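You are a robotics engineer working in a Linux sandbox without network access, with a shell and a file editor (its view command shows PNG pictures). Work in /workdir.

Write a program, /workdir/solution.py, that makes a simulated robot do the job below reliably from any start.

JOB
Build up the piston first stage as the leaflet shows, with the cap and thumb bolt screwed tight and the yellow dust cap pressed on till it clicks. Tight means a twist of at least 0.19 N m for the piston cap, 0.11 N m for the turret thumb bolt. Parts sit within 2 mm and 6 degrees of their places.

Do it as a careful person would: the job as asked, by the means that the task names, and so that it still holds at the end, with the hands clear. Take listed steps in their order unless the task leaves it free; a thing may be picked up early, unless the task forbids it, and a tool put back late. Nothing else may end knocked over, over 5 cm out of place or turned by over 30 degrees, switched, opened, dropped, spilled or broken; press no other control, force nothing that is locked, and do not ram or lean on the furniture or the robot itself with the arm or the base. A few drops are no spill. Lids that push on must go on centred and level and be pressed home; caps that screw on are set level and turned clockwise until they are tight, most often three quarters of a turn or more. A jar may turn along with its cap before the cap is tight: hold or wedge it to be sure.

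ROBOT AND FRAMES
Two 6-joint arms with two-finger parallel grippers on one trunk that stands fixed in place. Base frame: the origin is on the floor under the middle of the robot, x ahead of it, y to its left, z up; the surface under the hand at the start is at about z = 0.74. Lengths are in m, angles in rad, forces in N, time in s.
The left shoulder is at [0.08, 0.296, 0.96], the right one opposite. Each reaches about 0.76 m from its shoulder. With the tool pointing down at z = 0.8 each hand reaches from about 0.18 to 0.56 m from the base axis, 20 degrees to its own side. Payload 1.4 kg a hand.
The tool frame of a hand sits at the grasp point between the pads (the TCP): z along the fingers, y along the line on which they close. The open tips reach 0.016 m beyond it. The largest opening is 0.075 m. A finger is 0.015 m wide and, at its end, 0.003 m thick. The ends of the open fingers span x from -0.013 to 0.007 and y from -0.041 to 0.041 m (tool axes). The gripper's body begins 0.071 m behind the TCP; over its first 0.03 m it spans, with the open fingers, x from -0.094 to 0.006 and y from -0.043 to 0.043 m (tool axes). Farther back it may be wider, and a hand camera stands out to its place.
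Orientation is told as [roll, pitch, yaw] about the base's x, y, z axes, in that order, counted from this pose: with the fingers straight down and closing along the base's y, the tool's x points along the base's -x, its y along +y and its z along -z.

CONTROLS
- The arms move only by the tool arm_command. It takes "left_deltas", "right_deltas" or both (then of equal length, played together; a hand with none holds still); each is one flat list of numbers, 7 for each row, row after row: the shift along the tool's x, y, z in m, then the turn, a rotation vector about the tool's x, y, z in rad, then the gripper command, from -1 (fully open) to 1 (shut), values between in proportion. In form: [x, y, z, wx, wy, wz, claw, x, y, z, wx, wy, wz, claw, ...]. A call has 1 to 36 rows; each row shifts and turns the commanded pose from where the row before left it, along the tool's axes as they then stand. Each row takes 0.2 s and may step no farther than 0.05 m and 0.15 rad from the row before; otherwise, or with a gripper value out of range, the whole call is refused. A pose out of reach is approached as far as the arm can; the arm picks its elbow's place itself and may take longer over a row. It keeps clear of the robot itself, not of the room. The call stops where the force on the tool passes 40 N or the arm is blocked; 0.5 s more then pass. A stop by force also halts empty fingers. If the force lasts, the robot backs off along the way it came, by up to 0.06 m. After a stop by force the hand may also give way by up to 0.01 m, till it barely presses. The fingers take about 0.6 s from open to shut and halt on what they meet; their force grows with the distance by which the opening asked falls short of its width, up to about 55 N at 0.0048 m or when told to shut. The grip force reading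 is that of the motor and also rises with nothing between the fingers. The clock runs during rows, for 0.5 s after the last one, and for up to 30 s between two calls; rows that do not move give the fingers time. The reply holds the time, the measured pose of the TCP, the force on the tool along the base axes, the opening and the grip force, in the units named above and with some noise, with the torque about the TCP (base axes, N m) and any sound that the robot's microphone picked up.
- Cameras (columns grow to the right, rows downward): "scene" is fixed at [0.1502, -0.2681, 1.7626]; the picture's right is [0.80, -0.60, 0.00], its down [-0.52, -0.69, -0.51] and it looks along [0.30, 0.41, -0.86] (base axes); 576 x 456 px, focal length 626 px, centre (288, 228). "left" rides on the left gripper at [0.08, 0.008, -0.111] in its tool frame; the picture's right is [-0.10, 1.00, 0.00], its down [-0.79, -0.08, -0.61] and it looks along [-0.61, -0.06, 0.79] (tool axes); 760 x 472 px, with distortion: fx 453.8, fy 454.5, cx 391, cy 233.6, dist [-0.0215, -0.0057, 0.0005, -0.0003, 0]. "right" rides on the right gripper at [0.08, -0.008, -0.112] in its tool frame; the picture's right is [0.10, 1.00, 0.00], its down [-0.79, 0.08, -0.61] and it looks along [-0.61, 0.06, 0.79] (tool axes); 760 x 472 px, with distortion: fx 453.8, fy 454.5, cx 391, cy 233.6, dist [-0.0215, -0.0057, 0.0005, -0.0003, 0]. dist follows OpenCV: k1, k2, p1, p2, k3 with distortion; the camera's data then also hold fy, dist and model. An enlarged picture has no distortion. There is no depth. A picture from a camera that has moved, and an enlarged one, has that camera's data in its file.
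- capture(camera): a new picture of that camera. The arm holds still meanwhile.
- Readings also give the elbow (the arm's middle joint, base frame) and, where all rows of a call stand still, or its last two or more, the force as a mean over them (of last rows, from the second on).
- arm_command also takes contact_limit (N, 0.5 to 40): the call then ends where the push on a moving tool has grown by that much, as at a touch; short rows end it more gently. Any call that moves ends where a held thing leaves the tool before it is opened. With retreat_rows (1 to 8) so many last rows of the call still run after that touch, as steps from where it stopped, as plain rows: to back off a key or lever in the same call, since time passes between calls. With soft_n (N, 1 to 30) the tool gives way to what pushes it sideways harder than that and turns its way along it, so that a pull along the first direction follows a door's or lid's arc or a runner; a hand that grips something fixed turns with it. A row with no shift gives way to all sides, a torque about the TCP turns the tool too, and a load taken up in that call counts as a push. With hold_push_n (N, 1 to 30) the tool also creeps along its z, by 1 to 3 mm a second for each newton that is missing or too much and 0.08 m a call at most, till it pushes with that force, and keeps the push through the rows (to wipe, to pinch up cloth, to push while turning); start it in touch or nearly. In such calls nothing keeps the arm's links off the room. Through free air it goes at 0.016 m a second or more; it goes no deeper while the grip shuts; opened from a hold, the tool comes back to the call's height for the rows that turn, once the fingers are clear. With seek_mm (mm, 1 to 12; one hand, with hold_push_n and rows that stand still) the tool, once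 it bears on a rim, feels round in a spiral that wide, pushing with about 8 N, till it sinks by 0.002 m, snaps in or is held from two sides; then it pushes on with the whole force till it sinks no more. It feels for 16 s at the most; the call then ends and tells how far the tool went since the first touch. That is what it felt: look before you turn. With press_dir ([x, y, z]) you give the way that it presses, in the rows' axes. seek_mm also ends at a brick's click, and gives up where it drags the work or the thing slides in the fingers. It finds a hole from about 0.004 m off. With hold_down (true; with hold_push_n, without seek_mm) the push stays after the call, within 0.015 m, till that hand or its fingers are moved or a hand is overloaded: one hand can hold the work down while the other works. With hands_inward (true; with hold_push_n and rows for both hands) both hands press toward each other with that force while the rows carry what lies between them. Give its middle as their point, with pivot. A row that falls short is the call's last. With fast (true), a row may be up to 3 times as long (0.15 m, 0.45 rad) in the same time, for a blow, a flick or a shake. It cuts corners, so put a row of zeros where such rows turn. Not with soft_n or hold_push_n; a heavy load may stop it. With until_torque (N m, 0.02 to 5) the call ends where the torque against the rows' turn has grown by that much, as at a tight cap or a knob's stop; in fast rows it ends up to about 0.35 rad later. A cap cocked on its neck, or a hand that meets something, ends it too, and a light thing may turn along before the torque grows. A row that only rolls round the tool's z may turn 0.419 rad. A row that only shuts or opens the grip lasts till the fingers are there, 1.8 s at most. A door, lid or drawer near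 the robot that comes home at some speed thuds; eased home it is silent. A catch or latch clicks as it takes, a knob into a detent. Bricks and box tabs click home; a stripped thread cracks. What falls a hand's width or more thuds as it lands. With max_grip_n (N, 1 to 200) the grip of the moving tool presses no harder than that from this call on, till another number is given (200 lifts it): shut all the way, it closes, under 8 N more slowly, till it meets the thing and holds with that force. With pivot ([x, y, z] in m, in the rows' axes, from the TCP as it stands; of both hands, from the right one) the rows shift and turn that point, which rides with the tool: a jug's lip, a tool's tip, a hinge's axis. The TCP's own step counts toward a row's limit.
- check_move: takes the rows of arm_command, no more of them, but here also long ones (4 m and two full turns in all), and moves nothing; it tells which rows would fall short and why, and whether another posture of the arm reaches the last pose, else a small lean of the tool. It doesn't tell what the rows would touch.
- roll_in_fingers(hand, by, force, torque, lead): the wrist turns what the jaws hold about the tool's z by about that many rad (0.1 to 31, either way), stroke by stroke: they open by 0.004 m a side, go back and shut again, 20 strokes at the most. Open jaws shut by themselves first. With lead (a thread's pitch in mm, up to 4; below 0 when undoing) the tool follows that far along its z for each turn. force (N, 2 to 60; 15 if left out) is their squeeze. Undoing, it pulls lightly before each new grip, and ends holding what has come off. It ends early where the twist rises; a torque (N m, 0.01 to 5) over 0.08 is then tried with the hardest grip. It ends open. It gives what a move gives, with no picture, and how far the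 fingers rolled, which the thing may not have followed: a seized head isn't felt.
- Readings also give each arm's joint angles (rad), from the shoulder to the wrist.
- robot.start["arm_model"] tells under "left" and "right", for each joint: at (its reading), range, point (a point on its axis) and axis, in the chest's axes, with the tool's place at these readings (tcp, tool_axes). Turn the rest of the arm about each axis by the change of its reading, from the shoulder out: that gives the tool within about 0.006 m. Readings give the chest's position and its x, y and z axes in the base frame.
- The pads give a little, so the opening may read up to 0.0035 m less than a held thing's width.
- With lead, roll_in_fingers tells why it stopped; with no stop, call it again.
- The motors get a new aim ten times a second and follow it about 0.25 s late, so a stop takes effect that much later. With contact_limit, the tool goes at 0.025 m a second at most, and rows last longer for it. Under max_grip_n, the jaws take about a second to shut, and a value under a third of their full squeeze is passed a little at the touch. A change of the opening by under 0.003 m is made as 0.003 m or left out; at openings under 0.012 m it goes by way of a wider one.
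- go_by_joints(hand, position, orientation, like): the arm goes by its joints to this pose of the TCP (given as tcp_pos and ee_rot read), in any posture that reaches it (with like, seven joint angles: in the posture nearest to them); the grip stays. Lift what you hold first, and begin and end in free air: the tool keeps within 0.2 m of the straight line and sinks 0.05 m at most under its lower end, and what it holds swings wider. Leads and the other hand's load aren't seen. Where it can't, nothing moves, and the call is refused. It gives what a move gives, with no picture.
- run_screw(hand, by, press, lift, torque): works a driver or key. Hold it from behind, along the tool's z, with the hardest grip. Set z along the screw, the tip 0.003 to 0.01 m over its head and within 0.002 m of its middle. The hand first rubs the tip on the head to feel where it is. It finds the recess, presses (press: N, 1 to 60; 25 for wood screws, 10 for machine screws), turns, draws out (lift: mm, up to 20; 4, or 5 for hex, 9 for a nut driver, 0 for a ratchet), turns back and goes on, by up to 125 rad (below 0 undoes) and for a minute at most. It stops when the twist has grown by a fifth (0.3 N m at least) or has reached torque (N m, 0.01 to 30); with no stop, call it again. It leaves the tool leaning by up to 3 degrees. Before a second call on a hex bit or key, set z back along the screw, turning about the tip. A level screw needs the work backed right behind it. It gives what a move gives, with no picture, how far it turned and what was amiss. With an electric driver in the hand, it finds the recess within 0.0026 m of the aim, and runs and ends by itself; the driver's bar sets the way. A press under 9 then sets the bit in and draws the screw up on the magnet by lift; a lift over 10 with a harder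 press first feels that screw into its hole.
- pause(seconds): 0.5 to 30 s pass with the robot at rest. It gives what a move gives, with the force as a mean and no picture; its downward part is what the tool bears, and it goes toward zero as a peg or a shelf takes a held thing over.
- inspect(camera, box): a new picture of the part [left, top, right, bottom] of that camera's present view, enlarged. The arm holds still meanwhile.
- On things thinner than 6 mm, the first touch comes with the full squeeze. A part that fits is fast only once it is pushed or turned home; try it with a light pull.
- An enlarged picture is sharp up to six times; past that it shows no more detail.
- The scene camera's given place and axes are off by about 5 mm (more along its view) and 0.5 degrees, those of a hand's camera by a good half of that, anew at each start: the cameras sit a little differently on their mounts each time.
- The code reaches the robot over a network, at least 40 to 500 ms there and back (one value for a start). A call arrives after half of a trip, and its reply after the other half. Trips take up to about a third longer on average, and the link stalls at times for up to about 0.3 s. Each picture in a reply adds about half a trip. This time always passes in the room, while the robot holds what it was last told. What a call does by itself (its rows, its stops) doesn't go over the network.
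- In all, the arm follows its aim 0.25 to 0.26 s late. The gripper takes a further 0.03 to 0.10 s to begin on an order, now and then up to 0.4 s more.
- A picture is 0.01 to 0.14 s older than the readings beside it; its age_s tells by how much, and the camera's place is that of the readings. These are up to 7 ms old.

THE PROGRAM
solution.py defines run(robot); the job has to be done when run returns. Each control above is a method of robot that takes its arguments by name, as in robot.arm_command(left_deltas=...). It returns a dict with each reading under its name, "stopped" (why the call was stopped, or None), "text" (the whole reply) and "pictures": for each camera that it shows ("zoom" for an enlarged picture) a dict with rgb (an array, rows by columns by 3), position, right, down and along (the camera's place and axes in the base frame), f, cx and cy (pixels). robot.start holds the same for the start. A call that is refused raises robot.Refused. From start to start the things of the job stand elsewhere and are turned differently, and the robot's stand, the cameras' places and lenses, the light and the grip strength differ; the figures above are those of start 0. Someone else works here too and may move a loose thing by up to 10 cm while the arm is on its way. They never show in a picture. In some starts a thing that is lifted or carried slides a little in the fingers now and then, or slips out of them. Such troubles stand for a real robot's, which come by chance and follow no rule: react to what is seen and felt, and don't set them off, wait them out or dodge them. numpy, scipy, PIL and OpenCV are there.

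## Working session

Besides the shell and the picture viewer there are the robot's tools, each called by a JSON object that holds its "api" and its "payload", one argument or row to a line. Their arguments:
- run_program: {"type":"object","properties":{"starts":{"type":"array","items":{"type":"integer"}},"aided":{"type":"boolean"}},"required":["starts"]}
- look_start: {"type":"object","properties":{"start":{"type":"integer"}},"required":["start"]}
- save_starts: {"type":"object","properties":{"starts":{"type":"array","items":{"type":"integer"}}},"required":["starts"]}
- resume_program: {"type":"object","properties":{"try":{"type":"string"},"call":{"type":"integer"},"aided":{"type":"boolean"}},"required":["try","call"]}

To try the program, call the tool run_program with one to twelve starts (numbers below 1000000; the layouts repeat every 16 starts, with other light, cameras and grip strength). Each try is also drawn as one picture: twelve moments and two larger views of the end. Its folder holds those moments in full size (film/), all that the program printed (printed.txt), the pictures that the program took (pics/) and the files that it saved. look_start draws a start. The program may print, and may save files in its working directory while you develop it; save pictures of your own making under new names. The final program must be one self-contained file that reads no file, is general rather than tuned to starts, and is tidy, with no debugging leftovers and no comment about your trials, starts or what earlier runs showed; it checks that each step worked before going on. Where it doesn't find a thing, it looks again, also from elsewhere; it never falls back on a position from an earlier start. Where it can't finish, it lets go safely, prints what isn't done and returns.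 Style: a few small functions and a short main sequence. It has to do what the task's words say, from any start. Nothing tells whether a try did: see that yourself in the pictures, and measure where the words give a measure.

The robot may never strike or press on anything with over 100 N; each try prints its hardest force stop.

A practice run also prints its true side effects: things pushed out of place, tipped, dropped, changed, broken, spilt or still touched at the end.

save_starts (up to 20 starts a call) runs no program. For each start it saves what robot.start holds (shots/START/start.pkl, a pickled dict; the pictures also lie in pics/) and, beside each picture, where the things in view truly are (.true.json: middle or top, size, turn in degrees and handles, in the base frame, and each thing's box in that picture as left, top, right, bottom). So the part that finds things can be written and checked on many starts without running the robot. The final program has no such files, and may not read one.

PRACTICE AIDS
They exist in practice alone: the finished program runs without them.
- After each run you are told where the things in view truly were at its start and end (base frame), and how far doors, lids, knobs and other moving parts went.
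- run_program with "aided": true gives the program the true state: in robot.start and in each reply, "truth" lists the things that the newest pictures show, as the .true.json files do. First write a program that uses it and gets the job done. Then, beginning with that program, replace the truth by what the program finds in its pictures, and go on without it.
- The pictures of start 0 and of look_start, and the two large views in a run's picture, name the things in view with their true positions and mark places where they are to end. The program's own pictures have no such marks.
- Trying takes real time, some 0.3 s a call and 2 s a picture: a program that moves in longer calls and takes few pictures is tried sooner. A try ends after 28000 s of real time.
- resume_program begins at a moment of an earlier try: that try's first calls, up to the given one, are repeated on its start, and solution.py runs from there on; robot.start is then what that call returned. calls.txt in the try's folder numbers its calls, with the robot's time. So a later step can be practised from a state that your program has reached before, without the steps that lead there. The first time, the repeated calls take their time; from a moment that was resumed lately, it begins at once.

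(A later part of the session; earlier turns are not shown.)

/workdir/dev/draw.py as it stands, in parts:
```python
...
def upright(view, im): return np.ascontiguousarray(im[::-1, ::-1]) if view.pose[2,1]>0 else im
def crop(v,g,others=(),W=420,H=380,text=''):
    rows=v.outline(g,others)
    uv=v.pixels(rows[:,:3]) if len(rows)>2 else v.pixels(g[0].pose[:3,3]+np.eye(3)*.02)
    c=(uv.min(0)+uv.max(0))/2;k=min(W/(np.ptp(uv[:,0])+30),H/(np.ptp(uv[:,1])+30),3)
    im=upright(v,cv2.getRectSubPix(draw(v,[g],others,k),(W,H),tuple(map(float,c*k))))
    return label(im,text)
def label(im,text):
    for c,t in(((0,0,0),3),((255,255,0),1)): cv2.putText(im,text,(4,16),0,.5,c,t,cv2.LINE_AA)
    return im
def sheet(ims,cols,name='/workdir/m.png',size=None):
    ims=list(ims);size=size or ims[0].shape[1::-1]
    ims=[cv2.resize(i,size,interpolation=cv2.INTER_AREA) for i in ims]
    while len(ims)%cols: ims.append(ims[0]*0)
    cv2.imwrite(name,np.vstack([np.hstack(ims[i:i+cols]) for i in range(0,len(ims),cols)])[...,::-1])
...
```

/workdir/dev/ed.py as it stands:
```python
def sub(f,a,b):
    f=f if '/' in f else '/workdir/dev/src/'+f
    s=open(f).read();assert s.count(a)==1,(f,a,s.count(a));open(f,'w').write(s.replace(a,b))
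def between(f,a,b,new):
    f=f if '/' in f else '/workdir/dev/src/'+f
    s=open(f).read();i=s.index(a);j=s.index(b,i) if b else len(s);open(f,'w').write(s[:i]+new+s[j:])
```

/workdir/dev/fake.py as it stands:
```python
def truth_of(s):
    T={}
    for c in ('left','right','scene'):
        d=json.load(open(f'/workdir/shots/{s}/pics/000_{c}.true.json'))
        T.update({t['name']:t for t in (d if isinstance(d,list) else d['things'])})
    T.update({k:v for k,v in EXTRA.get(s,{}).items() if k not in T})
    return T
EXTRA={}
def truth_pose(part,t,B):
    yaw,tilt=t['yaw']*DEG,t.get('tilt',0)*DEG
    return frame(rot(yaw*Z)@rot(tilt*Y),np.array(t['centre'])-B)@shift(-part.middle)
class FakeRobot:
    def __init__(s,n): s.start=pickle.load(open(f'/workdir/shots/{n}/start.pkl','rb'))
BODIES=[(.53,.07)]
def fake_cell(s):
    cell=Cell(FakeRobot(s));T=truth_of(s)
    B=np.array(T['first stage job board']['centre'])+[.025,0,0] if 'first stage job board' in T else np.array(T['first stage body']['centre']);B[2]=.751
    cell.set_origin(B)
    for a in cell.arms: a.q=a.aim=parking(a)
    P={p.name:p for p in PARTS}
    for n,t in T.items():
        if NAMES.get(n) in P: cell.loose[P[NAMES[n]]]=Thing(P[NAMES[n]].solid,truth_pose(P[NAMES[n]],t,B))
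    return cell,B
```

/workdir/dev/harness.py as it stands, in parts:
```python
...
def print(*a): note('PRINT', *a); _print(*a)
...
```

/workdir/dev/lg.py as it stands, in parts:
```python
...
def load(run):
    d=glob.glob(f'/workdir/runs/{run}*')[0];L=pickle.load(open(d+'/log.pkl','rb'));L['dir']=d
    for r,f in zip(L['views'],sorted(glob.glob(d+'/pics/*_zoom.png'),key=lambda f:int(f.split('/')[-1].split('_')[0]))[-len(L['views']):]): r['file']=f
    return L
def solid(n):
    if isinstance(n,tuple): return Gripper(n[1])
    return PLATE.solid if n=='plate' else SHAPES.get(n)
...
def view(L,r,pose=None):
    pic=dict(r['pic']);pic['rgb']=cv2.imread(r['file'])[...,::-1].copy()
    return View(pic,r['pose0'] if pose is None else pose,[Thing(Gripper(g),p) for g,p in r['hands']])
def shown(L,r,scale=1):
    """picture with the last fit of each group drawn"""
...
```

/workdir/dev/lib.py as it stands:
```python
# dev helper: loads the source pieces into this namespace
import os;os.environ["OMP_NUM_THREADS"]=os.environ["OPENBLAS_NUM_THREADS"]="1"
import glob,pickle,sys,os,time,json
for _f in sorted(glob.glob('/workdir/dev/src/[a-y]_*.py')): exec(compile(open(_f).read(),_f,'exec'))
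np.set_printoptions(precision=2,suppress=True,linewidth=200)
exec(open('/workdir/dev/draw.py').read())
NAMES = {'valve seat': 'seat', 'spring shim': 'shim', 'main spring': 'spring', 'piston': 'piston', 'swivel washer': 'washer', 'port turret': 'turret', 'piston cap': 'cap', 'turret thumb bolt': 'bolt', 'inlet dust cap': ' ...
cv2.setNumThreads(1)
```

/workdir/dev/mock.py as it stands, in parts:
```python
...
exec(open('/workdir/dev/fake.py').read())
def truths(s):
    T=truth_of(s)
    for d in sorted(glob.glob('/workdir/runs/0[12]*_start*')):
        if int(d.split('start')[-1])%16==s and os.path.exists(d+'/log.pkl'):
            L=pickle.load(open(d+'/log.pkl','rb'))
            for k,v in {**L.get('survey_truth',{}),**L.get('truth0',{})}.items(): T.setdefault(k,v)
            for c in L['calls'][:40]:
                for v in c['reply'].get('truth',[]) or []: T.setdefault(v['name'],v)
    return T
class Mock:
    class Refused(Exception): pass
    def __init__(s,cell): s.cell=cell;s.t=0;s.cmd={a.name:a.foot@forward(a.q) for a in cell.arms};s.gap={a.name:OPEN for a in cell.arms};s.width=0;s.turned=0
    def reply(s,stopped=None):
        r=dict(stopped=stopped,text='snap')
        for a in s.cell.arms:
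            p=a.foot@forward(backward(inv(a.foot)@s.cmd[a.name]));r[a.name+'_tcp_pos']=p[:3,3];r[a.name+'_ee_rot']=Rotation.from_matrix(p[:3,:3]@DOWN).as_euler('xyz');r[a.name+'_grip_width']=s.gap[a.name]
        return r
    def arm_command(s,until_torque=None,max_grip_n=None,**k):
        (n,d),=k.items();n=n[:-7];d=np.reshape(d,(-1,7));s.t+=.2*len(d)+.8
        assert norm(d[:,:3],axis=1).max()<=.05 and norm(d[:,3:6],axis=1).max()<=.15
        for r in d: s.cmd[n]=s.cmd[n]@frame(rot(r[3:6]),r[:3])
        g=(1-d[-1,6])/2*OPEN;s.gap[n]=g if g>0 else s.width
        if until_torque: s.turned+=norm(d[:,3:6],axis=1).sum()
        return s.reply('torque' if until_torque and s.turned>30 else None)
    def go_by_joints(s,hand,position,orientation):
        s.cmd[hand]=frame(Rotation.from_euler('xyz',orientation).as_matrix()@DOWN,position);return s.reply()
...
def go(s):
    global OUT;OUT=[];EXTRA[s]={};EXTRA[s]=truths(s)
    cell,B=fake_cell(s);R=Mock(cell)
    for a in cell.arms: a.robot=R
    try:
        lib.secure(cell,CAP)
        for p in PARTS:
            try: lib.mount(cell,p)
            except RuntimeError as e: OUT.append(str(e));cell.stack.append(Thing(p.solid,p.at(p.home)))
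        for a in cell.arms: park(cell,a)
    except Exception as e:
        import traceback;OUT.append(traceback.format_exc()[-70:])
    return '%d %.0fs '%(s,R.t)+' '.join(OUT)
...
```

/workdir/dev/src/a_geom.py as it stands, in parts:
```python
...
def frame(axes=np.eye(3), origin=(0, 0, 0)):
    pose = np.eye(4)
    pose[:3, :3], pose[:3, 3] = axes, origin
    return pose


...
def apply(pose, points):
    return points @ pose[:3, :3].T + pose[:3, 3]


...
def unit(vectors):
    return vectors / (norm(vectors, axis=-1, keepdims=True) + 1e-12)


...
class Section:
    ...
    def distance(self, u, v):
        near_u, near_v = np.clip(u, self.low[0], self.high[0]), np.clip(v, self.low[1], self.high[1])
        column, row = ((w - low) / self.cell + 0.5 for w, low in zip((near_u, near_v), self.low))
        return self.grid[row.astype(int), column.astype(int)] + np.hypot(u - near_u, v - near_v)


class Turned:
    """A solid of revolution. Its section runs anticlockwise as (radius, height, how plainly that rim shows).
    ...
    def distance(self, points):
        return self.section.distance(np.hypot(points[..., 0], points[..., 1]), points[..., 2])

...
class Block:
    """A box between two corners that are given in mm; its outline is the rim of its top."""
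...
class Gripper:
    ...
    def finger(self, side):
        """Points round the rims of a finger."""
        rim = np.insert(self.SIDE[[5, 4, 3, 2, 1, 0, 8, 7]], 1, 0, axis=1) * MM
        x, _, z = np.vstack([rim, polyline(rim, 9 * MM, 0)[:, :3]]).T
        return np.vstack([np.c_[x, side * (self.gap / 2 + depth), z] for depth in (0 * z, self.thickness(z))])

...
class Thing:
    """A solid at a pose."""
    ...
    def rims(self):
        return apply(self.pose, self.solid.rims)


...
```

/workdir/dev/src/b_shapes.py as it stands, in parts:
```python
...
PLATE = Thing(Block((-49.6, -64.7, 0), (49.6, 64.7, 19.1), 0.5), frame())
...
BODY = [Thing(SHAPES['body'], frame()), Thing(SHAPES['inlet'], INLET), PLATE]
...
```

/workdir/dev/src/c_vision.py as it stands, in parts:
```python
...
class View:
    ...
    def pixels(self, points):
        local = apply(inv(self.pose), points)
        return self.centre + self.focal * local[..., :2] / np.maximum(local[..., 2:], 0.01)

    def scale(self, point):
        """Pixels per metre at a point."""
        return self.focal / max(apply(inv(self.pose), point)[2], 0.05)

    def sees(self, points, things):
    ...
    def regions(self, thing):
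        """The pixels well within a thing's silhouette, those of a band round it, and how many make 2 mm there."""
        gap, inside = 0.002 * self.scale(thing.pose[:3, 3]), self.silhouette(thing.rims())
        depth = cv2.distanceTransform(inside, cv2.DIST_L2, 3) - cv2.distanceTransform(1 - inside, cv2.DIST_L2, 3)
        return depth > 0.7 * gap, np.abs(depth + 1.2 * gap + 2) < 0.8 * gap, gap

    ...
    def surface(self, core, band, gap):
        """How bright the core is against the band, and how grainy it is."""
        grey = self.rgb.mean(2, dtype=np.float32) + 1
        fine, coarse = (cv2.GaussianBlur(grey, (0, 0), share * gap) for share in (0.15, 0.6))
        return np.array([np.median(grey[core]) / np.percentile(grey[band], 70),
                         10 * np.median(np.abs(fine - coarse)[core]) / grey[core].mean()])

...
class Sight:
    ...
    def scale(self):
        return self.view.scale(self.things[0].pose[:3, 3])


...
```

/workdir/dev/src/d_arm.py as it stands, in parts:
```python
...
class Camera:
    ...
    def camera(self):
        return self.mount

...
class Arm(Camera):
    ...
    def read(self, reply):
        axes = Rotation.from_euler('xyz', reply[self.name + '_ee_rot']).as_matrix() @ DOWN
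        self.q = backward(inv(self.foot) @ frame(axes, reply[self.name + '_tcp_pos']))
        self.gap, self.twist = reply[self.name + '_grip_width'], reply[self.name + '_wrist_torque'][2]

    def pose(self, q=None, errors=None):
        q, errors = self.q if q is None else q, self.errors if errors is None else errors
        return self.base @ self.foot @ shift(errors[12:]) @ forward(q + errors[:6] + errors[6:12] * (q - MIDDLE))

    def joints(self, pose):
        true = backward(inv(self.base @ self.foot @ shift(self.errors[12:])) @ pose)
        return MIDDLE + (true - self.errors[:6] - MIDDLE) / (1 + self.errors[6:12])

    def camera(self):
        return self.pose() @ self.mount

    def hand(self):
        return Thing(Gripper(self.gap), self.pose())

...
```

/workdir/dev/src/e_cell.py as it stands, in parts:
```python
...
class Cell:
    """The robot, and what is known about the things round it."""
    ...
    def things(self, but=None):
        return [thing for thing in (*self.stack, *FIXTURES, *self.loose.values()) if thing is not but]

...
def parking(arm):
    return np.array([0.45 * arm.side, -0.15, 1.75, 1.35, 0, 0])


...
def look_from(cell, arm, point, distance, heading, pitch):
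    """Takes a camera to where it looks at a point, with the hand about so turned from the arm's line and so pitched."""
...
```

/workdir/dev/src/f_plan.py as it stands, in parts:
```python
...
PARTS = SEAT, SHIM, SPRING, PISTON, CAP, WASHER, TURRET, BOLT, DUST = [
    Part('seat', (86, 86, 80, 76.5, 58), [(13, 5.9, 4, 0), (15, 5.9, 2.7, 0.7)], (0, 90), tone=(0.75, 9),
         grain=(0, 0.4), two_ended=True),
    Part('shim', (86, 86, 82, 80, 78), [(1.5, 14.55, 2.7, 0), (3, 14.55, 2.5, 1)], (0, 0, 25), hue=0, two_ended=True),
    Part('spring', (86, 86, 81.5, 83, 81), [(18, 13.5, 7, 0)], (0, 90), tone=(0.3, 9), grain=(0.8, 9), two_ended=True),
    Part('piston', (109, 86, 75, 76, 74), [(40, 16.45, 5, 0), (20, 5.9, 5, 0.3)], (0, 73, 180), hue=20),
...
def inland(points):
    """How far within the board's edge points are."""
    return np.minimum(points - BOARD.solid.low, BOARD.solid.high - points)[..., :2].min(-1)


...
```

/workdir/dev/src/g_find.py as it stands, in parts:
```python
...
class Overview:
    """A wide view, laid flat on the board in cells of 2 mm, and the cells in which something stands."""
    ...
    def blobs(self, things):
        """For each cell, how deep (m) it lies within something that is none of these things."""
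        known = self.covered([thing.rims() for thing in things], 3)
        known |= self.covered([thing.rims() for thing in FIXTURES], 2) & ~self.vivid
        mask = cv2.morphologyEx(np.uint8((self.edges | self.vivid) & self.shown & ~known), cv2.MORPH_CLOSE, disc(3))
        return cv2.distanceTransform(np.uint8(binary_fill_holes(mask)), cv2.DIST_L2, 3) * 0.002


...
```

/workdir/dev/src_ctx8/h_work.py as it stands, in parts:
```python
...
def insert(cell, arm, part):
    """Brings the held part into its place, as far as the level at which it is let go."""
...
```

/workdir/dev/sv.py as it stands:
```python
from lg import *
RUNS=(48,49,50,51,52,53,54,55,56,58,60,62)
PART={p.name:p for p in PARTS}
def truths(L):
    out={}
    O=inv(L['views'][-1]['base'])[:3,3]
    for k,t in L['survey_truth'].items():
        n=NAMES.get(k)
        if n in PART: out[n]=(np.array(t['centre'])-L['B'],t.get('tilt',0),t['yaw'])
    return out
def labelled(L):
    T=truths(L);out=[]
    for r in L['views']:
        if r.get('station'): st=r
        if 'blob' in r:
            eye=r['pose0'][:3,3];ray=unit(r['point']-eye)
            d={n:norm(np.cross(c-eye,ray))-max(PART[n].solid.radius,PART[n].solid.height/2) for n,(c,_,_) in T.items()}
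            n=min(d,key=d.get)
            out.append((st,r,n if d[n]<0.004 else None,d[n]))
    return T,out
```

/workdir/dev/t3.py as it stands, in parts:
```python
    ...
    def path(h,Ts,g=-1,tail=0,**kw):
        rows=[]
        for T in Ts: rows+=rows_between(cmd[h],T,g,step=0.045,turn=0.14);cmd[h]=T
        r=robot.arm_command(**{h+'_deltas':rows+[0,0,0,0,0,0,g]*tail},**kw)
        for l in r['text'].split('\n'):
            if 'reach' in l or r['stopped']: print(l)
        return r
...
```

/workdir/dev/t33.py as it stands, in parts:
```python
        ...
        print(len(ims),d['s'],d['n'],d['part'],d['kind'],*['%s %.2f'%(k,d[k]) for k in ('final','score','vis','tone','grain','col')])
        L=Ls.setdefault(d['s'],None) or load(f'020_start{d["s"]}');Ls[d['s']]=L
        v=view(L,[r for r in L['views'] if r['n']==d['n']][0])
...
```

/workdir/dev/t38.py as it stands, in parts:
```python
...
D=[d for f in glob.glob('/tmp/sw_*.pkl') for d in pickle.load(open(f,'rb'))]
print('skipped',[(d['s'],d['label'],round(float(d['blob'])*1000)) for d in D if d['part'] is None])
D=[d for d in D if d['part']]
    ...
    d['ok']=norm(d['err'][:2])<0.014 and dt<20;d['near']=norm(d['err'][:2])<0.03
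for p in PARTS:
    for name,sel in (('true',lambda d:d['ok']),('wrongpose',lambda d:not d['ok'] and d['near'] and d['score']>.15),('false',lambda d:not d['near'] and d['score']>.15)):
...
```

```bash
cd /workdir/dev; cat > t39.py <<'E'
from sv import *
PLAT=lambda L,r:Thing(Block((-400,-450,0),(170,450,874)),r['base'])
ims=[]
for a in sys.argv[1:]:
    s,name=a.split(':');L=load(f'020_start{s}');T=truths(L);print(s,name,T[name][0]*1000,T[name][1])
    for st in [r for r in L['views'] if r.get('station')]:
        v=view(L,st);ov=Overview(v,PLAT(L,st));c=T[name][0];ray=c-v.pose[:3,3];p=c-ray*c[2]/ray[2]
        dist=norm(Overview.PLACES-p,axis=-1);d=ov.blobs(BODY)
        print('   ',st['n'],'cam',v.pose[:3,3]*1000,'dist %.2f'%norm(ray),'shown %.2f'%ov.shown[dist<.015].mean(),'depth %.1f'%(d[dist<.015].max()*1000))
        if ov.shown[dist<.03].any():
            im=ov.rgb.copy();im[~ov.shown]//=3;cs,_=cv2.findContours(np.uint8(d>0),cv2.RETR_LIST,1);cv2.drawContours(im,cs,-1,(255,0,255),1)
            i,j=np.unravel_index(dist.argmin(),dist.shape);im=cv2.getRectSubPix(im,(90,90),(float(j),float(i)))[::-1,::-1]
            ims.append(label(cv2.resize(im,(225,225)),f'{s} {name} {st["n"]}'))
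sheet(ims,8)
E
python3 t39.py 49:bolt 51:spring 52:piston 52:dust 53:piston 53:bolt 54:spring 54:bolt 55:piston 56:bolt 58:turret 60:piston
```

```text
49 bolt [  70. -273.   12.] 0
    28 cam [-182.11  332.09  275.92] dist 0.71 shown 0.00 depth 0.0
    42 cam [-13.93 280.4  277.92] dist 0.62 shown 0.00 depth 0.0
    56 cam [-190.98  307.53  303.01] dist 0.70 shown 0.00 depth 0.0
    71 cam [-169.88 -187.94  255.18] dist 0.35 shown 0.00 depth 0.0
    85 cam [ -71.67 -246.    276.37] dist 0.30 shown 0.00 depth 0.0
    99 cam [-168.54 -186.52  303.47] dist 0.39 shown 0.00 depth 0.0
51 spring [-194.   71.    2.] 90
    28 cam [-235.51  228.2   276.53] dist 0.32 shown 0.21 depth 7.4
    42 cam [-95.23 280.12 246.24] dist 0.34 shown 0.12 depth 5.7
    56 cam [-228.06  269.83  277.39] dist 0.34 shown 0.00 depth 0.0
    68 cam [-225.   -235.09  276.93] dist 0.41 shown 0.00 depth 0.0
    82 cam [ -74.1  -293.45  245.89] dist 0.45 shown 0.62 depth 13.1
    96 cam [-216.65 -218.03  278.72] dist 0.40 shown 0.42 depth 9.6
52 piston [ 68. 241.  22.] 0
    28 cam [-226.3   266.29  276.  ] dist 0.39 shown 0.00 depth 0.0
    42 cam [-44.14 266.4  278.13] dist 0.28 shown 0.00 depth 0.0
    56 cam [-224.84  258.13  277.56] dist 0.39 shown 0.00 depth 0.0
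    64 cam [-230.74 -225.88  276.97] dist 0.61 shown 0.00 depth 0.0
    78 cam [ -57.81 -258.35  277.12] dist 0.57 shown 0.00 depth 0.0
    92 cam [-171.59 -232.45  279.18] dist 0.59 shown 0.00 depth 0.0
52 dust [-161. -208.   10.] 0
    28 cam [-226.3   266.29  276.  ] dist 0.55 shown 0.00 depth 0.0
    42 cam [-44.14 266.4  278.13] dist 0.56 shown 0.00 depth 0.0
    56 cam [-224.84  258.13  277.56] dist 0.54 shown 0.00 depth 0.0
    64 cam [-230.74 -225.88  276.97] dist 0.28 shown 0.08 depth 3.8
    78 cam [ -57.81 -258.35  277.12] dist 0.29 shown 0.00 depth 0.0
    92 cam [-171.59 -232.45  279.18] dist 0.27 shown 0.00 depth 0.0
53 piston [-162.  256.   22.] 0
    28 cam [-193.07  211.66  301.33] dist 0.28 shown 0.00 depth 0.0
    42 cam [-70.6  246.82 277.53] dist 0.27 shown 0.00 depth 0.0
    56 cam [-194.26  212.51  278.7 ] dist 0.26 shown 0.00 depth 0.0
    66 cam [-207.93 -270.27  277.51] dist 0.59 shown 0.00 depth 0.0
    80 cam [ -28.46 -273.58  278.74] dist 0.60 shown 0.00 depth 0.0
    94 cam [-137.33 -238.78  276.44] dist 0.56 shown 0.00 depth 0.0
53 bolt [-136. -264.   12.] 0
    28 cam [-193.07  211.66  301.33] dist 0.56 shown 0.00 depth 0.0
    42 cam [-70.6  246.82 277.53] dist 0.58 shown 0.00 depth 0.0
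    56 cam [-194.26  212.51  278.7 ] dist 0.55 shown 0.00 depth 0.0
    66 cam [-207.93 -270.27  277.51] dist 0.28 shown 0.00 depth 0.0
    80 cam [ -28.46 -273.58  278.74] dist 0.29 shown 0.00 depth 0.0
    94 cam [-137.33 -238.78  276.44] dist 0.27 shown 0.00 depth 0.0
54 spring [-195.  224.    2.] 90
    28 cam [-229.08  257.57  275.49] dist 0.28 shown 0.00 depth 0.0
    42 cam [-72.34 298.27 245.56] dist 0.28 shown 0.00 depth 0.0
    56 cam [-236.07  292.83  279.06] dist 0.29 shown 0.00 depth 0.0
    71 cam [-231.29 -219.46  276.4 ] dist 0.52 shown 0.00 depth 0.0
    85 cam [ -64.72 -254.28  277.6 ] dist 0.57 shown 0.00 depth 0.0
    99 cam [-222.38 -213.38  279.39] dist 0.52 shown 0.00 depth 0.0
54 bolt [-153. -228.   12.] 0
    28 cam [-229.08  257.57  275.49] dist 0.56 shown 0.00 depth 0.0
    42 cam [-72.34 298.27 245.56] dist 0.58 shown 0.00 depth 0.0
    56 cam [-236.07  292.83  279.06] dist 0.59 shown 0.00 depth 0.0
    71 cam [-231.29 -219.46  276.4 ] dist 0.28 shown 0.06 depth 2.7
    85 cam [ -64.72 -254.28  277.6 ] dist 0.28 shown 0.00 depth 0.0
    99 cam [-222.38 -213.38  279.39] dist 0.28 shown 0.00 depth 0.0
55 piston [100. 263.  22.] 0
    28 cam [-214.9   290.47  276.59] dist 0.41 shown 0.00 depth 0.0
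    42 cam [-41.77 312.01 246.16] dist 0.27 shown 0.00 depth 0.0
    56 cam [-235.37  287.18  278.16] dist 0.42 shown 0.94 depth 15.3
    71 cam [-237.04 -162.23  276.91] dist 0.60 shown 0.00 depth 0.0
    85 cam [ -75.37 -244.09  277.11] dist 0.59 shown 0.00 depth 0.0
    99 cam [-197.41 -225.56  276.97] dist 0.63 shown 0.00 depth 0.0
56 bolt [-150. -247.   12.] 0
    28 cam [-209.67  298.11  276.36] dist 0.61 shown 0.00 depth 0.0
    42 cam [-20.26 276.98 278.39] dist 0.60 shown 0.00 depth 0.0
    56 cam [-237.06  300.74  277.38] dist 0.61 shown 0.00 depth 0.0
    69 cam [-191.11 -182.38  301.16] dist 0.30 shown 0.04 depth 2.7
    83 cam [ -80.81 -238.14  278.73] dist 0.28 shown 0.00 depth 0.0
    97 cam [-210.1  -218.55  277.78] dist 0.27 shown 0.00 depth 0.0
58 turret [-135. -212.   11.] 0
    28 cam [-169.98  273.85  301.38] dist 0.57 shown 0.00 depth 0.0
    42 cam [-18.05 276.62 277.21] dist 0.57 shown 0.00 depth 0.0
    56 cam [-189.93  300.77  302.93] dist 0.59 shown 0.00 depth 0.0
    70 cam [-169.63 -194.12  254.88] dist 0.25 shown 0.23 depth 8.5
    84 cam [ -67.61 -251.24  276.39] dist 0.28 shown 0.00 depth 0.0
    98 cam [-162.02 -189.88  302.27] dist 0.29 shown 0.00 depth 0.0
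60 piston [ 89. 252.  22.] 0
    28 cam [-227.34  264.34  275.  ] dist 0.41 shown 0.00 depth 0.0
    42 cam [-21.79 276.2  277.71] dist 0.28 shown 0.00 depth 0.0
    56 cam [-233.99  287.51  278.54] dist 0.41 shown 0.49 depth 11.5
    71 cam [-189.33 -196.49  301.12] dist 0.60 shown 0.00 depth 0.0
    85 cam [ -67.68 -249.63  277.08] dist 0.58 shown 0.00 depth 0.0
    99 cam [-167.18 -188.13  303.73] dist 0.58 shown 0.00 depth 0.0
```

View /workdir/m.png

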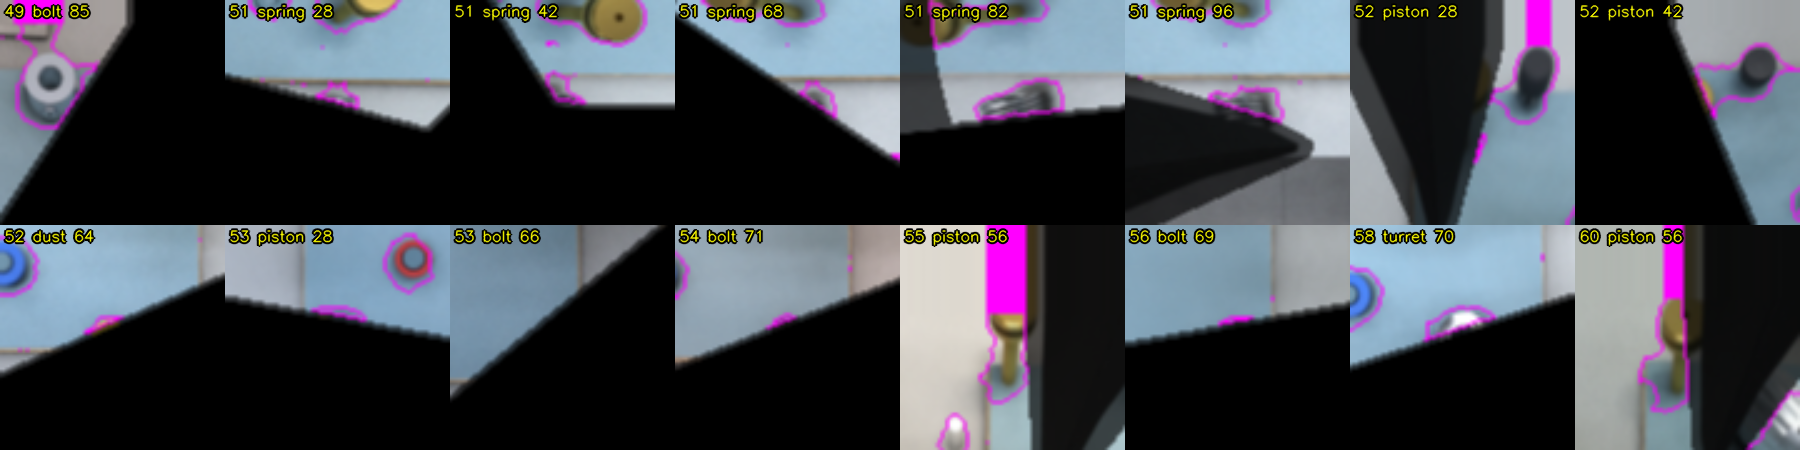

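```bash
cd /workdir/dev; cat > t40.py <<'E'
import sys;sys.path.insert(0,'/workdir/dev')
from lib import *
import lib
exec(open('/workdir/dev/fake.py').read())
G=np.mgrid[-0.24:0.111:0.025,-0.4:0.401:0.025,0:1].reshape(3,-1).T
C=[(x,y,h,p) for x in (-0.19,-0.13,-0.06,0.0,0.06) for y in (0.03,0.1,0.17,0.24,0.31) for h in (-1.3,-0.7,0,0.6) for p in (0.15,-0.25)]
def tr(cell,arm,pose): arm.q=arm.joints(pose)
lib.travel=tr
OFF=np.array([[0,0,0.01],[.02,0,0],[-.02,0,0],[0,.02,0],[0,-.02,0],[0,0,.04]])
def go(s):
    cell,B=fake_cell(s);cell.loose={};out={}
    for arm in cell.arms:
        for a in cell.arms: a.q=parking(a)
        for c in C:
            x,y,h,p=c
            try: look_from(cell,arm,np.array([x,y*arm.side,0]),0.33,h*arm.side,p)
            except NoWay: out[arm.side,c]=np.zeros(len(G),bool);continue
            cam=arm.camera();P=(G[:,None]+OFF).reshape(-1,3);l=apply(inv(cam),P);uv=l[:,:2]/l[:,2:]*454+[391,233.6]
            ok=(l[:,2]>0)&(uv[:,0]>15)&(uv[:,0]<745)&(uv[:,1]>10)&(uv[:,1]<400)&(norm(l,axis=1)<0.5)
            m=np.zeros((472,760),np.uint8);hd=arm.hand()
            for pts in [apply(hd.pose,hd.solid.finger(k)) for k in (1,-1)]+[np.vstack([t.rims() for t in BODY[:1]])]:
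                q=apply(inv(cam),pts);cv2.fillConvexPoly(m,cv2.convexHull(np.clip(q[:,:2]/np.maximum(q[:,2:],.01)*454+[391,233.6],-9999,9999).astype(np.int32)),1)
            ij=np.clip(uv,0,[759,471]).astype(int);ok&=m[ij[:,1],ij[:,0]]==0
            rays=cam[:3,3]-P;ok&=cell.trunk[0].distance(P+rays*(0.1-P[:,2:])/rays[:,2:])>0
            out[arm.side,c]=ok.reshape(len(G),-1).all(1)
    return B,out
if __name__=='__main__':
    from multiprocessing import Pool
    R=Pool(2).map(go,range(16));pickle.dump(R,open('/tmp/cov.pkl','wb'))
E
time timeout 570 python3 t40.py; cat > t41.py <<'E'
from t40 import *
R=pickle.load(open('/tmp/cov.pkl','rb'))
print(np.array([b[:2] for b,_ in R]).T)
W=np.where(inland(G)>-0.005,1,np.where(inland(G)>-0.06,.4,.08))*(PLATE.distance(G+.005*Z)>0.015)
W=np.array([W*(G[:,0]+b[0]>0.2) for b,_ in R])
V={c:np.array([o[1,c] for _,o in R]) for c in C};U={c:np.array([o[-1,c] for _,o in R]) for c in C}
n=np.zeros_like(W)
for k in range(7):
    gain={c:(W*0.25**n*(1-0.25**(V[c]*1+U[c]))).sum() for c in C};c=max(gain,key=gain.get);n+=V[c]*1+U[c]
    print(c,'board %.3f  twice %.3f near %.3f far %.3f'%((n[W==1]>0).mean(),(n[W==1]>1).mean(),(n[W==.4]>0).mean(),(n[W==.08]>0).mean()))
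print(np.round(((n>0)|(W==0)).mean(0).reshape(15,-1)[::-1,::-1]*9).astype(int))
E
python3 t41.py
```

```text
multiprocessing.pool.RemoteTraceback: 
"""
Traceback (most recent call last):
  File "/workdir/dev/t40.py", line 11, in go
    cell,B=fake_cell(s);cell.loose={};out={}
           ~~~~~~~~~^^^
  File "<string>", line 17, in fake_cell
KeyError: 'first stage body'
"""

The above exception was the direct cause of the following exception:

Traceback (most recent call last):
  File "/workdir/dev/t40.py", line 29, in <module>
    R=Pool(2).map(go,range(16));pickle.dump(R,open('/tmp/cov.pkl','wb'))
KeyError: 'first stage body'

real	2m30.551s
user	4m36.725s
sys	0m0.370s
Traceback (most recent call last):
  File "/workdir/dev/t41.py", line 2, in <module>
    R=pickle.load(open('/tmp/cov.pkl','rb'))
                  ~~~~^^^^^^^^^^^^^^^^^^^^^
FileNotFoundError: [Errno 2] No such file or directory: '/tmp/cov.pkl'
```

```bash
cd /workdir/dev; python3 - <<'E'
from ed import *
s=open('mock.py').read();i=s.index('def truths(s):');j=s.index('class Mock:')
open('fake.py','a').write(s[i:j].replace('def truths','def all_truths'))
open('mock.py','w').write((s[:i]+s[j:]).replace('EXTRA[s]={};EXTRA[s]=truths(s)','pass'))
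sub('/workdir/dev/fake.py','    cell=Cell(FakeRobot(s));T=truth_of(s)','    EXTRA[s]={};EXTRA[s]=all_truths(s);cell=Cell(FakeRobot(s));T=truth_of(s)')
E
time timeout 570 python3 t40.py; python3 t41.py
```

```text
[[ 0.53  0.38  0.43  0.53  0.43  0.43  0.48  0.43  0.43  0.53  0.38  0.53  0.38  0.43  0.38  0.48]
 [ 0.07 -0.08 -0.03  0.02 -0.03  0.07 -0.03 -0.08 -0.08  0.07 -0.08 -0.03 -0.08  0.02 -0.08 -0.03]]
(0.0, 0.24, -0.7, 0.15) board 0.727  twice 0.011 near 0.314 far 0.185
(-0.06, 0.24, -1.3, 0.15) board 0.945  twice 0.414 near 0.608 far 0.240
(-0.13, 0.17, 0.6, -0.25) board 0.974  twice 0.774 near 0.758 far 0.451
(-0.06, 0.24, -0.7, 0.15) board 0.975  twice 0.882 near 0.924 far 0.558
(0.0, 0.24, 0.6, 0.15) board 0.998  twice 0.947 near 0.960 far 0.718
(-0.13, 0.24, 0.6, 0.15) board 0.999  twice 0.966 near 0.987 far 0.864
(-0.06, 0.03, -1.3, 0.15) board 1.000  twice 0.998 near 0.988 far 0.875
[[3 7 9 9 9 9 9 9 9 9 9 9 9 9 9 9 9 9 9 9 9 9 9 9 9 9 9 9 9 9 9 9 8]
 [3 6 9 9 9 9 9 9 9 9 9 9 9 9 9 9 9 9 9 9 9 9 9 9 9 9 9 9 9 9 9 9 7]
 [3 6 7 9 9 9 9 9 9 9 9 9 9 9 9 9 9 9 9 9 9 9 9 9 9 9 9 9 9 9 9 9 7]
 [6 6 7 9 9 9 9 9 9 9 9 9 9 9 9 9 9 9 9 9 9 9 9 9 9 9 9 9 9 9 9 8 7]
 [7 8 8 7 9 9 9 9 9 9 9 9 9 9 9 9 9 9 9 9 9 9 9 9 9 9 9 9 9 9 9 8 7]
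 [9 8 9 9 9 9 9 9 9 9 9 9 9 9 9 9 9 9 9 9 9 9 9 9 9 9 9 9 9 9 9 8 8]
 [9 9 9 9 9 9 9 9 9 9 9 9 9 9 9 9 9 9 9 9 9 9 9 9 9 9 9 9 9 9 9 9 9]
 [9 9 9 9 9 9 9 9 9 9 9 9 9 9 9 9 9 9 9 9 9 9 9 9 9 9 9 9 9 9 9 9 9]
 [9 9 9 9 9 9 9 9 9 9 9 9 9 9 9 9 9 9 9 9 9 9 9 9 9 9 9 9 9 9 9 9 9]
 [8 9 9 9 9 9 9 9 9 9 9 9 9 9 9 9 9 9 9 9 9 9 9 9 9 9 9 9 9 9 9 9 9]
 [8 9 8 9 8 9 9 9 9 9 9 9 9 9 9 9 9 9 9 9 9 9 9 9 9 9 9 9 9 7 9 8 8]
 [6 6 8 9 9 9 9 9 9 9 9 9 9 9 9 9 9 9 9 9 9 9 9 9 9 9 9 9 9 9 9 8 8]
 [7 7 7 9 9 9 9 9 9 9 9 9 9 9 9 9 9 9 9 9 9 9 9 9 9 9 9 9 9 9 8 8 8]
 [8 7 7 7 8 9 9 9 9 9 9 9 9 9 9 9 9 9 9 9 9 9 9 9 9 9 9 9 9 7 7 7 8]
 [7 7 7 7 8 8 9 9 9 9 9 9 9 9 9 9 9 9 9 9 9 9 9 9 9 9 9 7 7 6 7 7 8]]
real	2m33.990s
user	5m0.641s
sys	0m0.459s
```

```bash
cd /workdir/dev; cat > t42.py <<'E'
exec(open('t38.py').read().split('for p in PARTS')[0].replace("print('skipped'","('skipped'"))
ims=[];Ls={}
for d in D:
    if (not d['ok'] and d['score']>.22) or (d['ok'] and d['score']<.3):
        L=Ls.get(d['s']) or load(f'020_start{d["s"]}');Ls[d['s']]=L
        v=view(L,[r for r in L['views'] if r['n']==d['n']][0])
        ims.append(crop(v,[Thing(PART[d['part']].solid,d['pose'])],W=225,H=200,text='%d:%d %s %s %.2f'%(d['s'],d['n'],d['part'],'T' if d['ok'] else 'F',d['score'])))
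sheet(ims,8)
E
python3 t42.py
```

```text
(no output)
```

View /workdir/m.png

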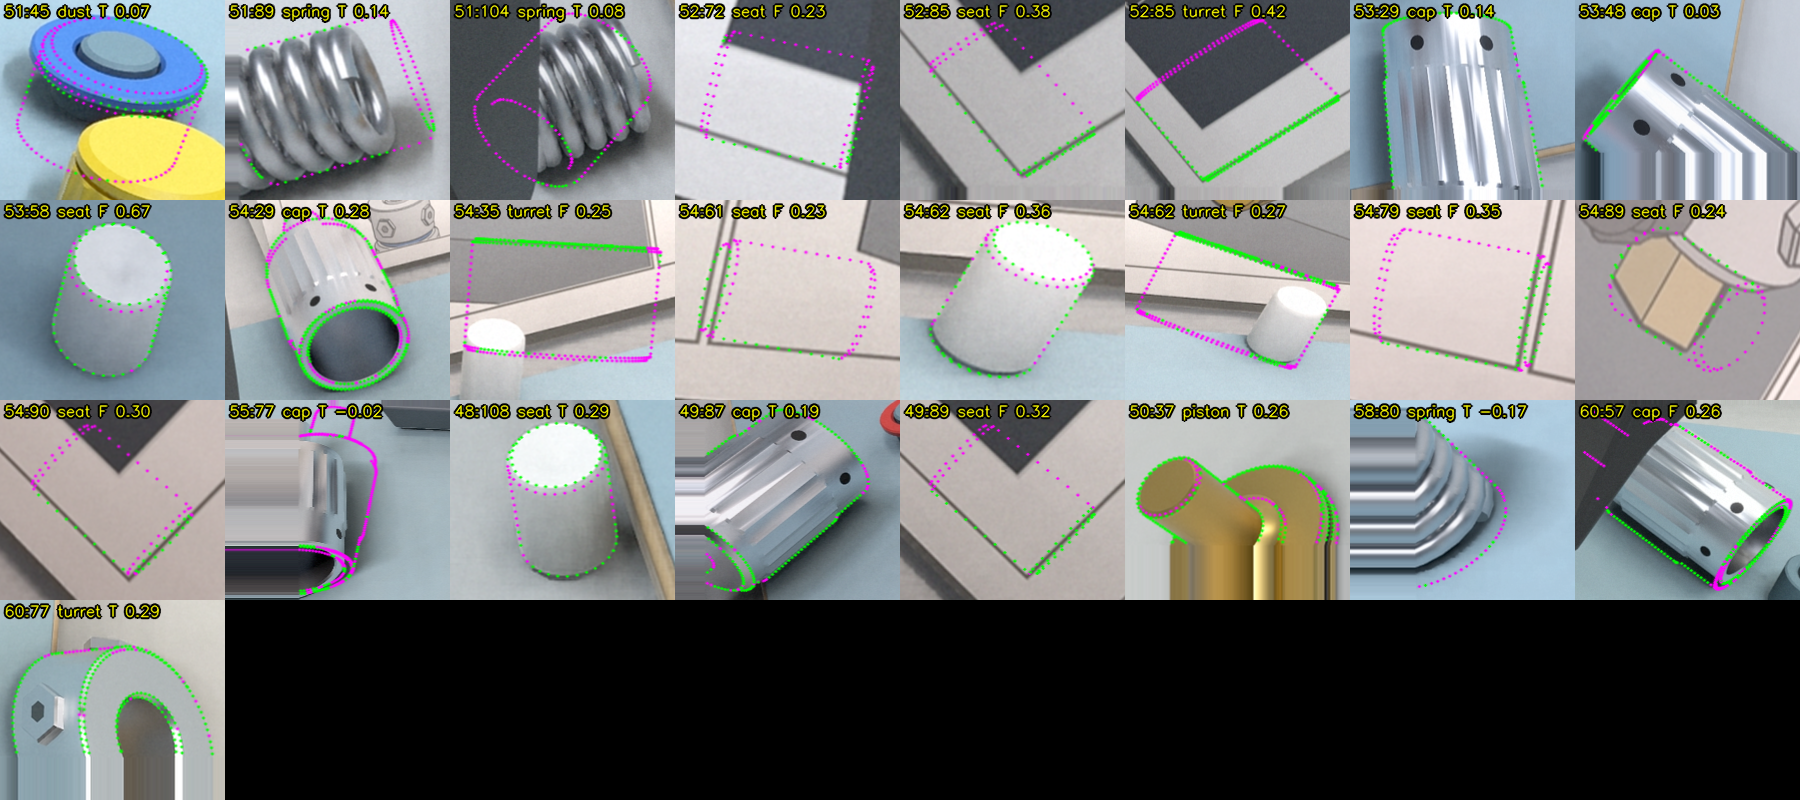

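```bash
cd /workdir/dev; cat > t43.py <<'E'
from sv import *
ims=[]
for s in RUNS:
    L=load(f'020_start{s}');ck={l.split()[-1]:int(l[1:].split()[0]) for l in L['notes'] if 'CHECKPOINT' in l}
    if 'seat' not in ck: continue
    A=[]
    for r in L['views']:
        f=[f for f in r['fits'] if f['things'][0][0]=='body']
        if not f or r['n']>ck.get('shim',1e9)+1: continue
        cam=f[-1]['cam'];d=cam[:3,3]-.08*Z;a=np.degrees(np.arccos(unit(d)[2]));after=r['n']>=ck['seat']-3
        if r['n']<30 or after: A.append((after,a,r,cam))
    for k,cnt in ((False,1),(True,2)):
        for _,a,r,cam in sorted([x for x in A if x[0]==k],key=lambda x:x[1])[:cnt]:
            v=view(L,r,cam);c=v.pixels(.083*Z);w=int(v.scale(.08*Z)*.03)
            ims.append(label(cv2.resize(upright(v,cv2.getRectSubPix(v.rgb,(w,w),tuple(map(float,c)))),(150,150)),'%d %s %.0f'%(s,'in' if k else 'empty',a)))
sheet(ims,12)
E
python3 t43.py; cat > t44.py <<'E'
from t40 import *
for s in (0,1,2,3,5,6,7,11,13):
    cell,B=fake_cell(s);o=[]
    for arm in cell.arms:
        for a in cell.arms: a.q=parking(a)
        for d in (.2,.25):
            look_from(cell,arm,.08*Z,d,0,-.36);v=arm.camera()[:3,3]-.08*Z;o.append('%.0f/%.2f'%(np.degrees(np.arccos(unit(v)[2])),norm(v)))
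    print(s,B[:2],o)
E
python3 t44.py
```

```text
0 [0.53 0.07] ['42/0.23', '42/0.25', '51/0.23', '51/0.25']
1 [ 0.38 -0.08] ['42/0.20', '42/0.25', '23/0.20', '23/0.21']
2 [ 0.43 -0.03] ['42/0.20', '42/0.25', '33/0.20', '33/0.25']
3 [0.53 0.02] ['51/0.20', '42/0.29', '51/0.20', '51/0.25']
5 [0.43 0.07] ['33/0.20', '33/0.25', '42/0.23', '42/0.25']
6 [ 0.48 -0.03] ['42/0.23', '42/0.25', '42/0.20', '42/0.25']
7 [ 0.43 -0.08] ['42/0.23', '42/0.25', '33/0.20', '33/0.25']
11 [ 0.53 -0.03] ['51/0.23', '51/0.25', '42/0.23', '42/0.25']
13 [0.43 0.02] ['33/0.20', '33/0.25', '42/0.20', '33/0.25']
```

View /workdir/m.png

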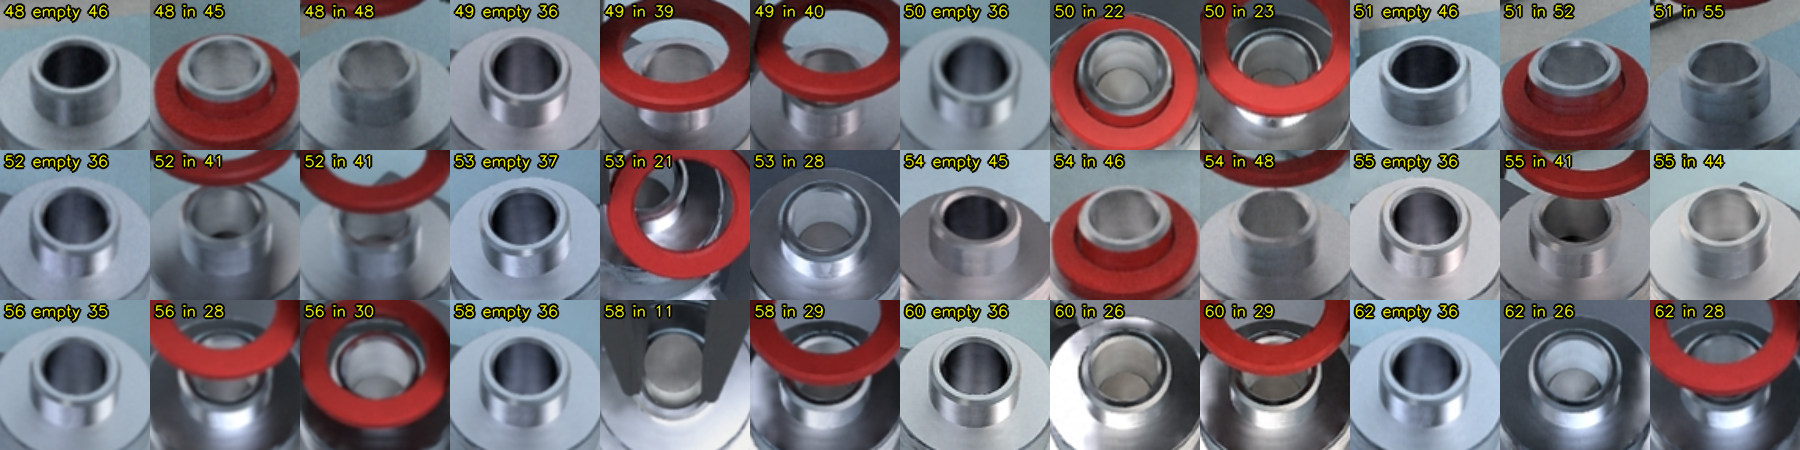

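```bash
cd /workdir/dev; cat > t45.py <<'E'
from sv import *
MOUTH=Thing(Turned((0,85.9),(6.45,85.9),(6.45,86),(0,86)),frame())
for s in RUNS:
    L=load(f'020_start{s}');ck={l.split()[-1]:int(l[1:].split()[0]) for l in L['notes'] if 'CHECKPOINT' in l}
    if 'seat' not in ck: continue
    A={0:[],1:[]}
    for r in L['views']:
        f=[f for f in r['fits'] if f['things'][0][0]=='body']
        if not f or r['n']>ck['seat']+40 or f[-1]['score']<.3: continue
        cam=f[-1]['cam'];d=cam[:3,3]-.08*Z;a=np.degrees(np.arccos(unit(d)[2]));after=r['n']>=ck['seat']-1
        if r['n']<30 or (after and norm(d)>.2 and (r['n']<=ck['seat'] or len(A[1])<4)):
            v=view(L,r,cam);core,band,gap=v.regions(MOUTH)
            if core.any():
                g=v.rgb.mean(2);A[after].append((a,100*v.surface(core,band,gap)[0],100*np.median(g[core])/np.median(g)))
    print(s,'empty',' '.join('%.0f:%.0f/%.0f'%x for x in A[0]),'\n   in',' '.join('%.0f:%.0f/%.0f'%x for x in A[1]))
E
python3 t45.py
```

```text
48 empty 56:10/11 47:21/23 46:13/14 76:37/59 55:15/15 55:14/15 56:9/12 76:46/65 
   in 78:40/62 78:67/35 78:75/36 78:28/35
49 empty 56:12/14 46:21/24 46:18/19 57:10/14 57:10/10 48:13/13 36:42/52 56:14/17 
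   in 77:50/52 77:43/45 77:40/42 77:40/42
50 empty 56:9/9 44:16/19 46:19/20 57:11/18 56:12/14 45:22/24 75:35/48 36:42/54 67:20/23 
   in 69:69/64 69:81/74 69:48/44 69:75/69
51 empty 56:9/10 56:13/15 46:18/18 76:38/60 54:16/18 55:18/18 56:13/15 76:42/57 
   in 78:32/41 78:26/27 78:28/29 78:92/28
52 empty 56:11/12 46:12/14 46:23/24 57:16/18 55:12/13 46:23/24 36:40/47 57:15/17 
   in 77:37/47 77:29/39 77:37/29 77:92/29
53 empty 56:6/6 47:13/16 37:38/47 66:28/28 56:13/14 46:23/23 46:21/27 57:7/10 
   in 78:36/61 77:28/48 78:32/52 78:138/106
54 empty 55:11/11 46:21/24 46:18/19 67:29/31 55:16/17 45:21/23 46:17/21 67:17/24 
   in 77:47/59 77:26/33 77:27/34 77:35/29
55 empty 55:10/11 46:21/26 46:23/25 65:32/31 56:15/17 47:18/21 36:41/51 66:23/22 
   in 78:42/59 77:37/43 77:78/32 77:95/33
56 empty 54:13/14 45:25/29 46:22/22 57:11/16 56:14/15 45:22/24 35:45/57 66:13/22 
   in 77:56/58 77:57/60 77:56/51 77:80/71
58 empty 57:13/14 46:14/18 47:23/25 57:9/13 56:12/14 46:24/26 36:44/57 57:8/12 
   in 
60 empty 57:10/11 45:17/20 47:24/25 66:31/28 54:12/13 45:20/21 36:38/47 57:13/15 
   in 
62 empty 57:10/12 46:10/12 47:17/19 57:10/16 56:15/13 46:21/22 36:43/54 56:10/14 
   in 77:71/71 77:53/52 77:67/56 77:89/76
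```

```bash
cd /workdir/dev; cat > t45.py <<'E'
from sv import *
MOUTH=Thing(Turned((0,85.9),(6.45,85.9),(6.45,86),(0,86)),frame())
for s in RUNS:
    L=load(f'020_start{s}');ck={l.split()[-1]:int(l[1:].split()[0]) for l in L['notes'] if 'CHECKPOINT' in l}
    if 'seat' not in ck: continue
    A=[]
    for r in L['views']:
        f=[f for f in r['fits'] if f['things'][0][0]=='body']
        if not f or not ck['seat']-3<r['n']<=ck.get('spring',1e9) or f[-1]['score']<.3: continue
        cam=f[-1]['cam'];d=cam[:3,3]-.08*Z;a=np.degrees(np.arccos(unit(d)[2]))
        if a<68:
            v=view(L,r,cam)
            if v.sees(MOUTH.rims()+.0005*Z,things(f[-1]['others'])).mean()<.85: continue
            core,band,gap=v.regions(MOUTH)
            if core.any():
                g=v.rgb.mean(2);A.append((a,100*v.surface(core,band,gap)[0],100*np.median(g[core])/np.median(g)))
    print(s,' '.join('%.0f:%.0f/%.0f'%x for x in A))
E
python3 t45.py
```

```text
48 57:58/61 48:70/67 52:111/57 53:137/57 45:99/86 52:63/54
49 45:78/92 42:71/73 39:67/81 40:71/85 42:130/91 42:76/84 42:65/78 43:75/87 44:137/90
50 40:92/91 24:111/87 24:112/90 24:106/86 24:110/86 24:112/89 25:179/96 22:138/95
51 56:63/59 55:49/48 62:101/44 52:60/56 60:78/85
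52 44:71/71 45:71/70 41:82/70 53:111/50 44:80/75 45:69/71
53 30:107/100 28:111/96 29:122/105
54 57:71/64 48:56/56 53:76/52 54:105/54 46:77/75
55 44:73/75 41:47/51 46:73/74 47:135/71 51:68/50
56 43:91/111 30:172/104 32:274/109 51:53/53
58 32:174/86 32:173/85 34:244/89
60 26:75/86 32:165/90 32:171/92 34:252/92
62 26:153/108 30:180/113 32:276/116
```

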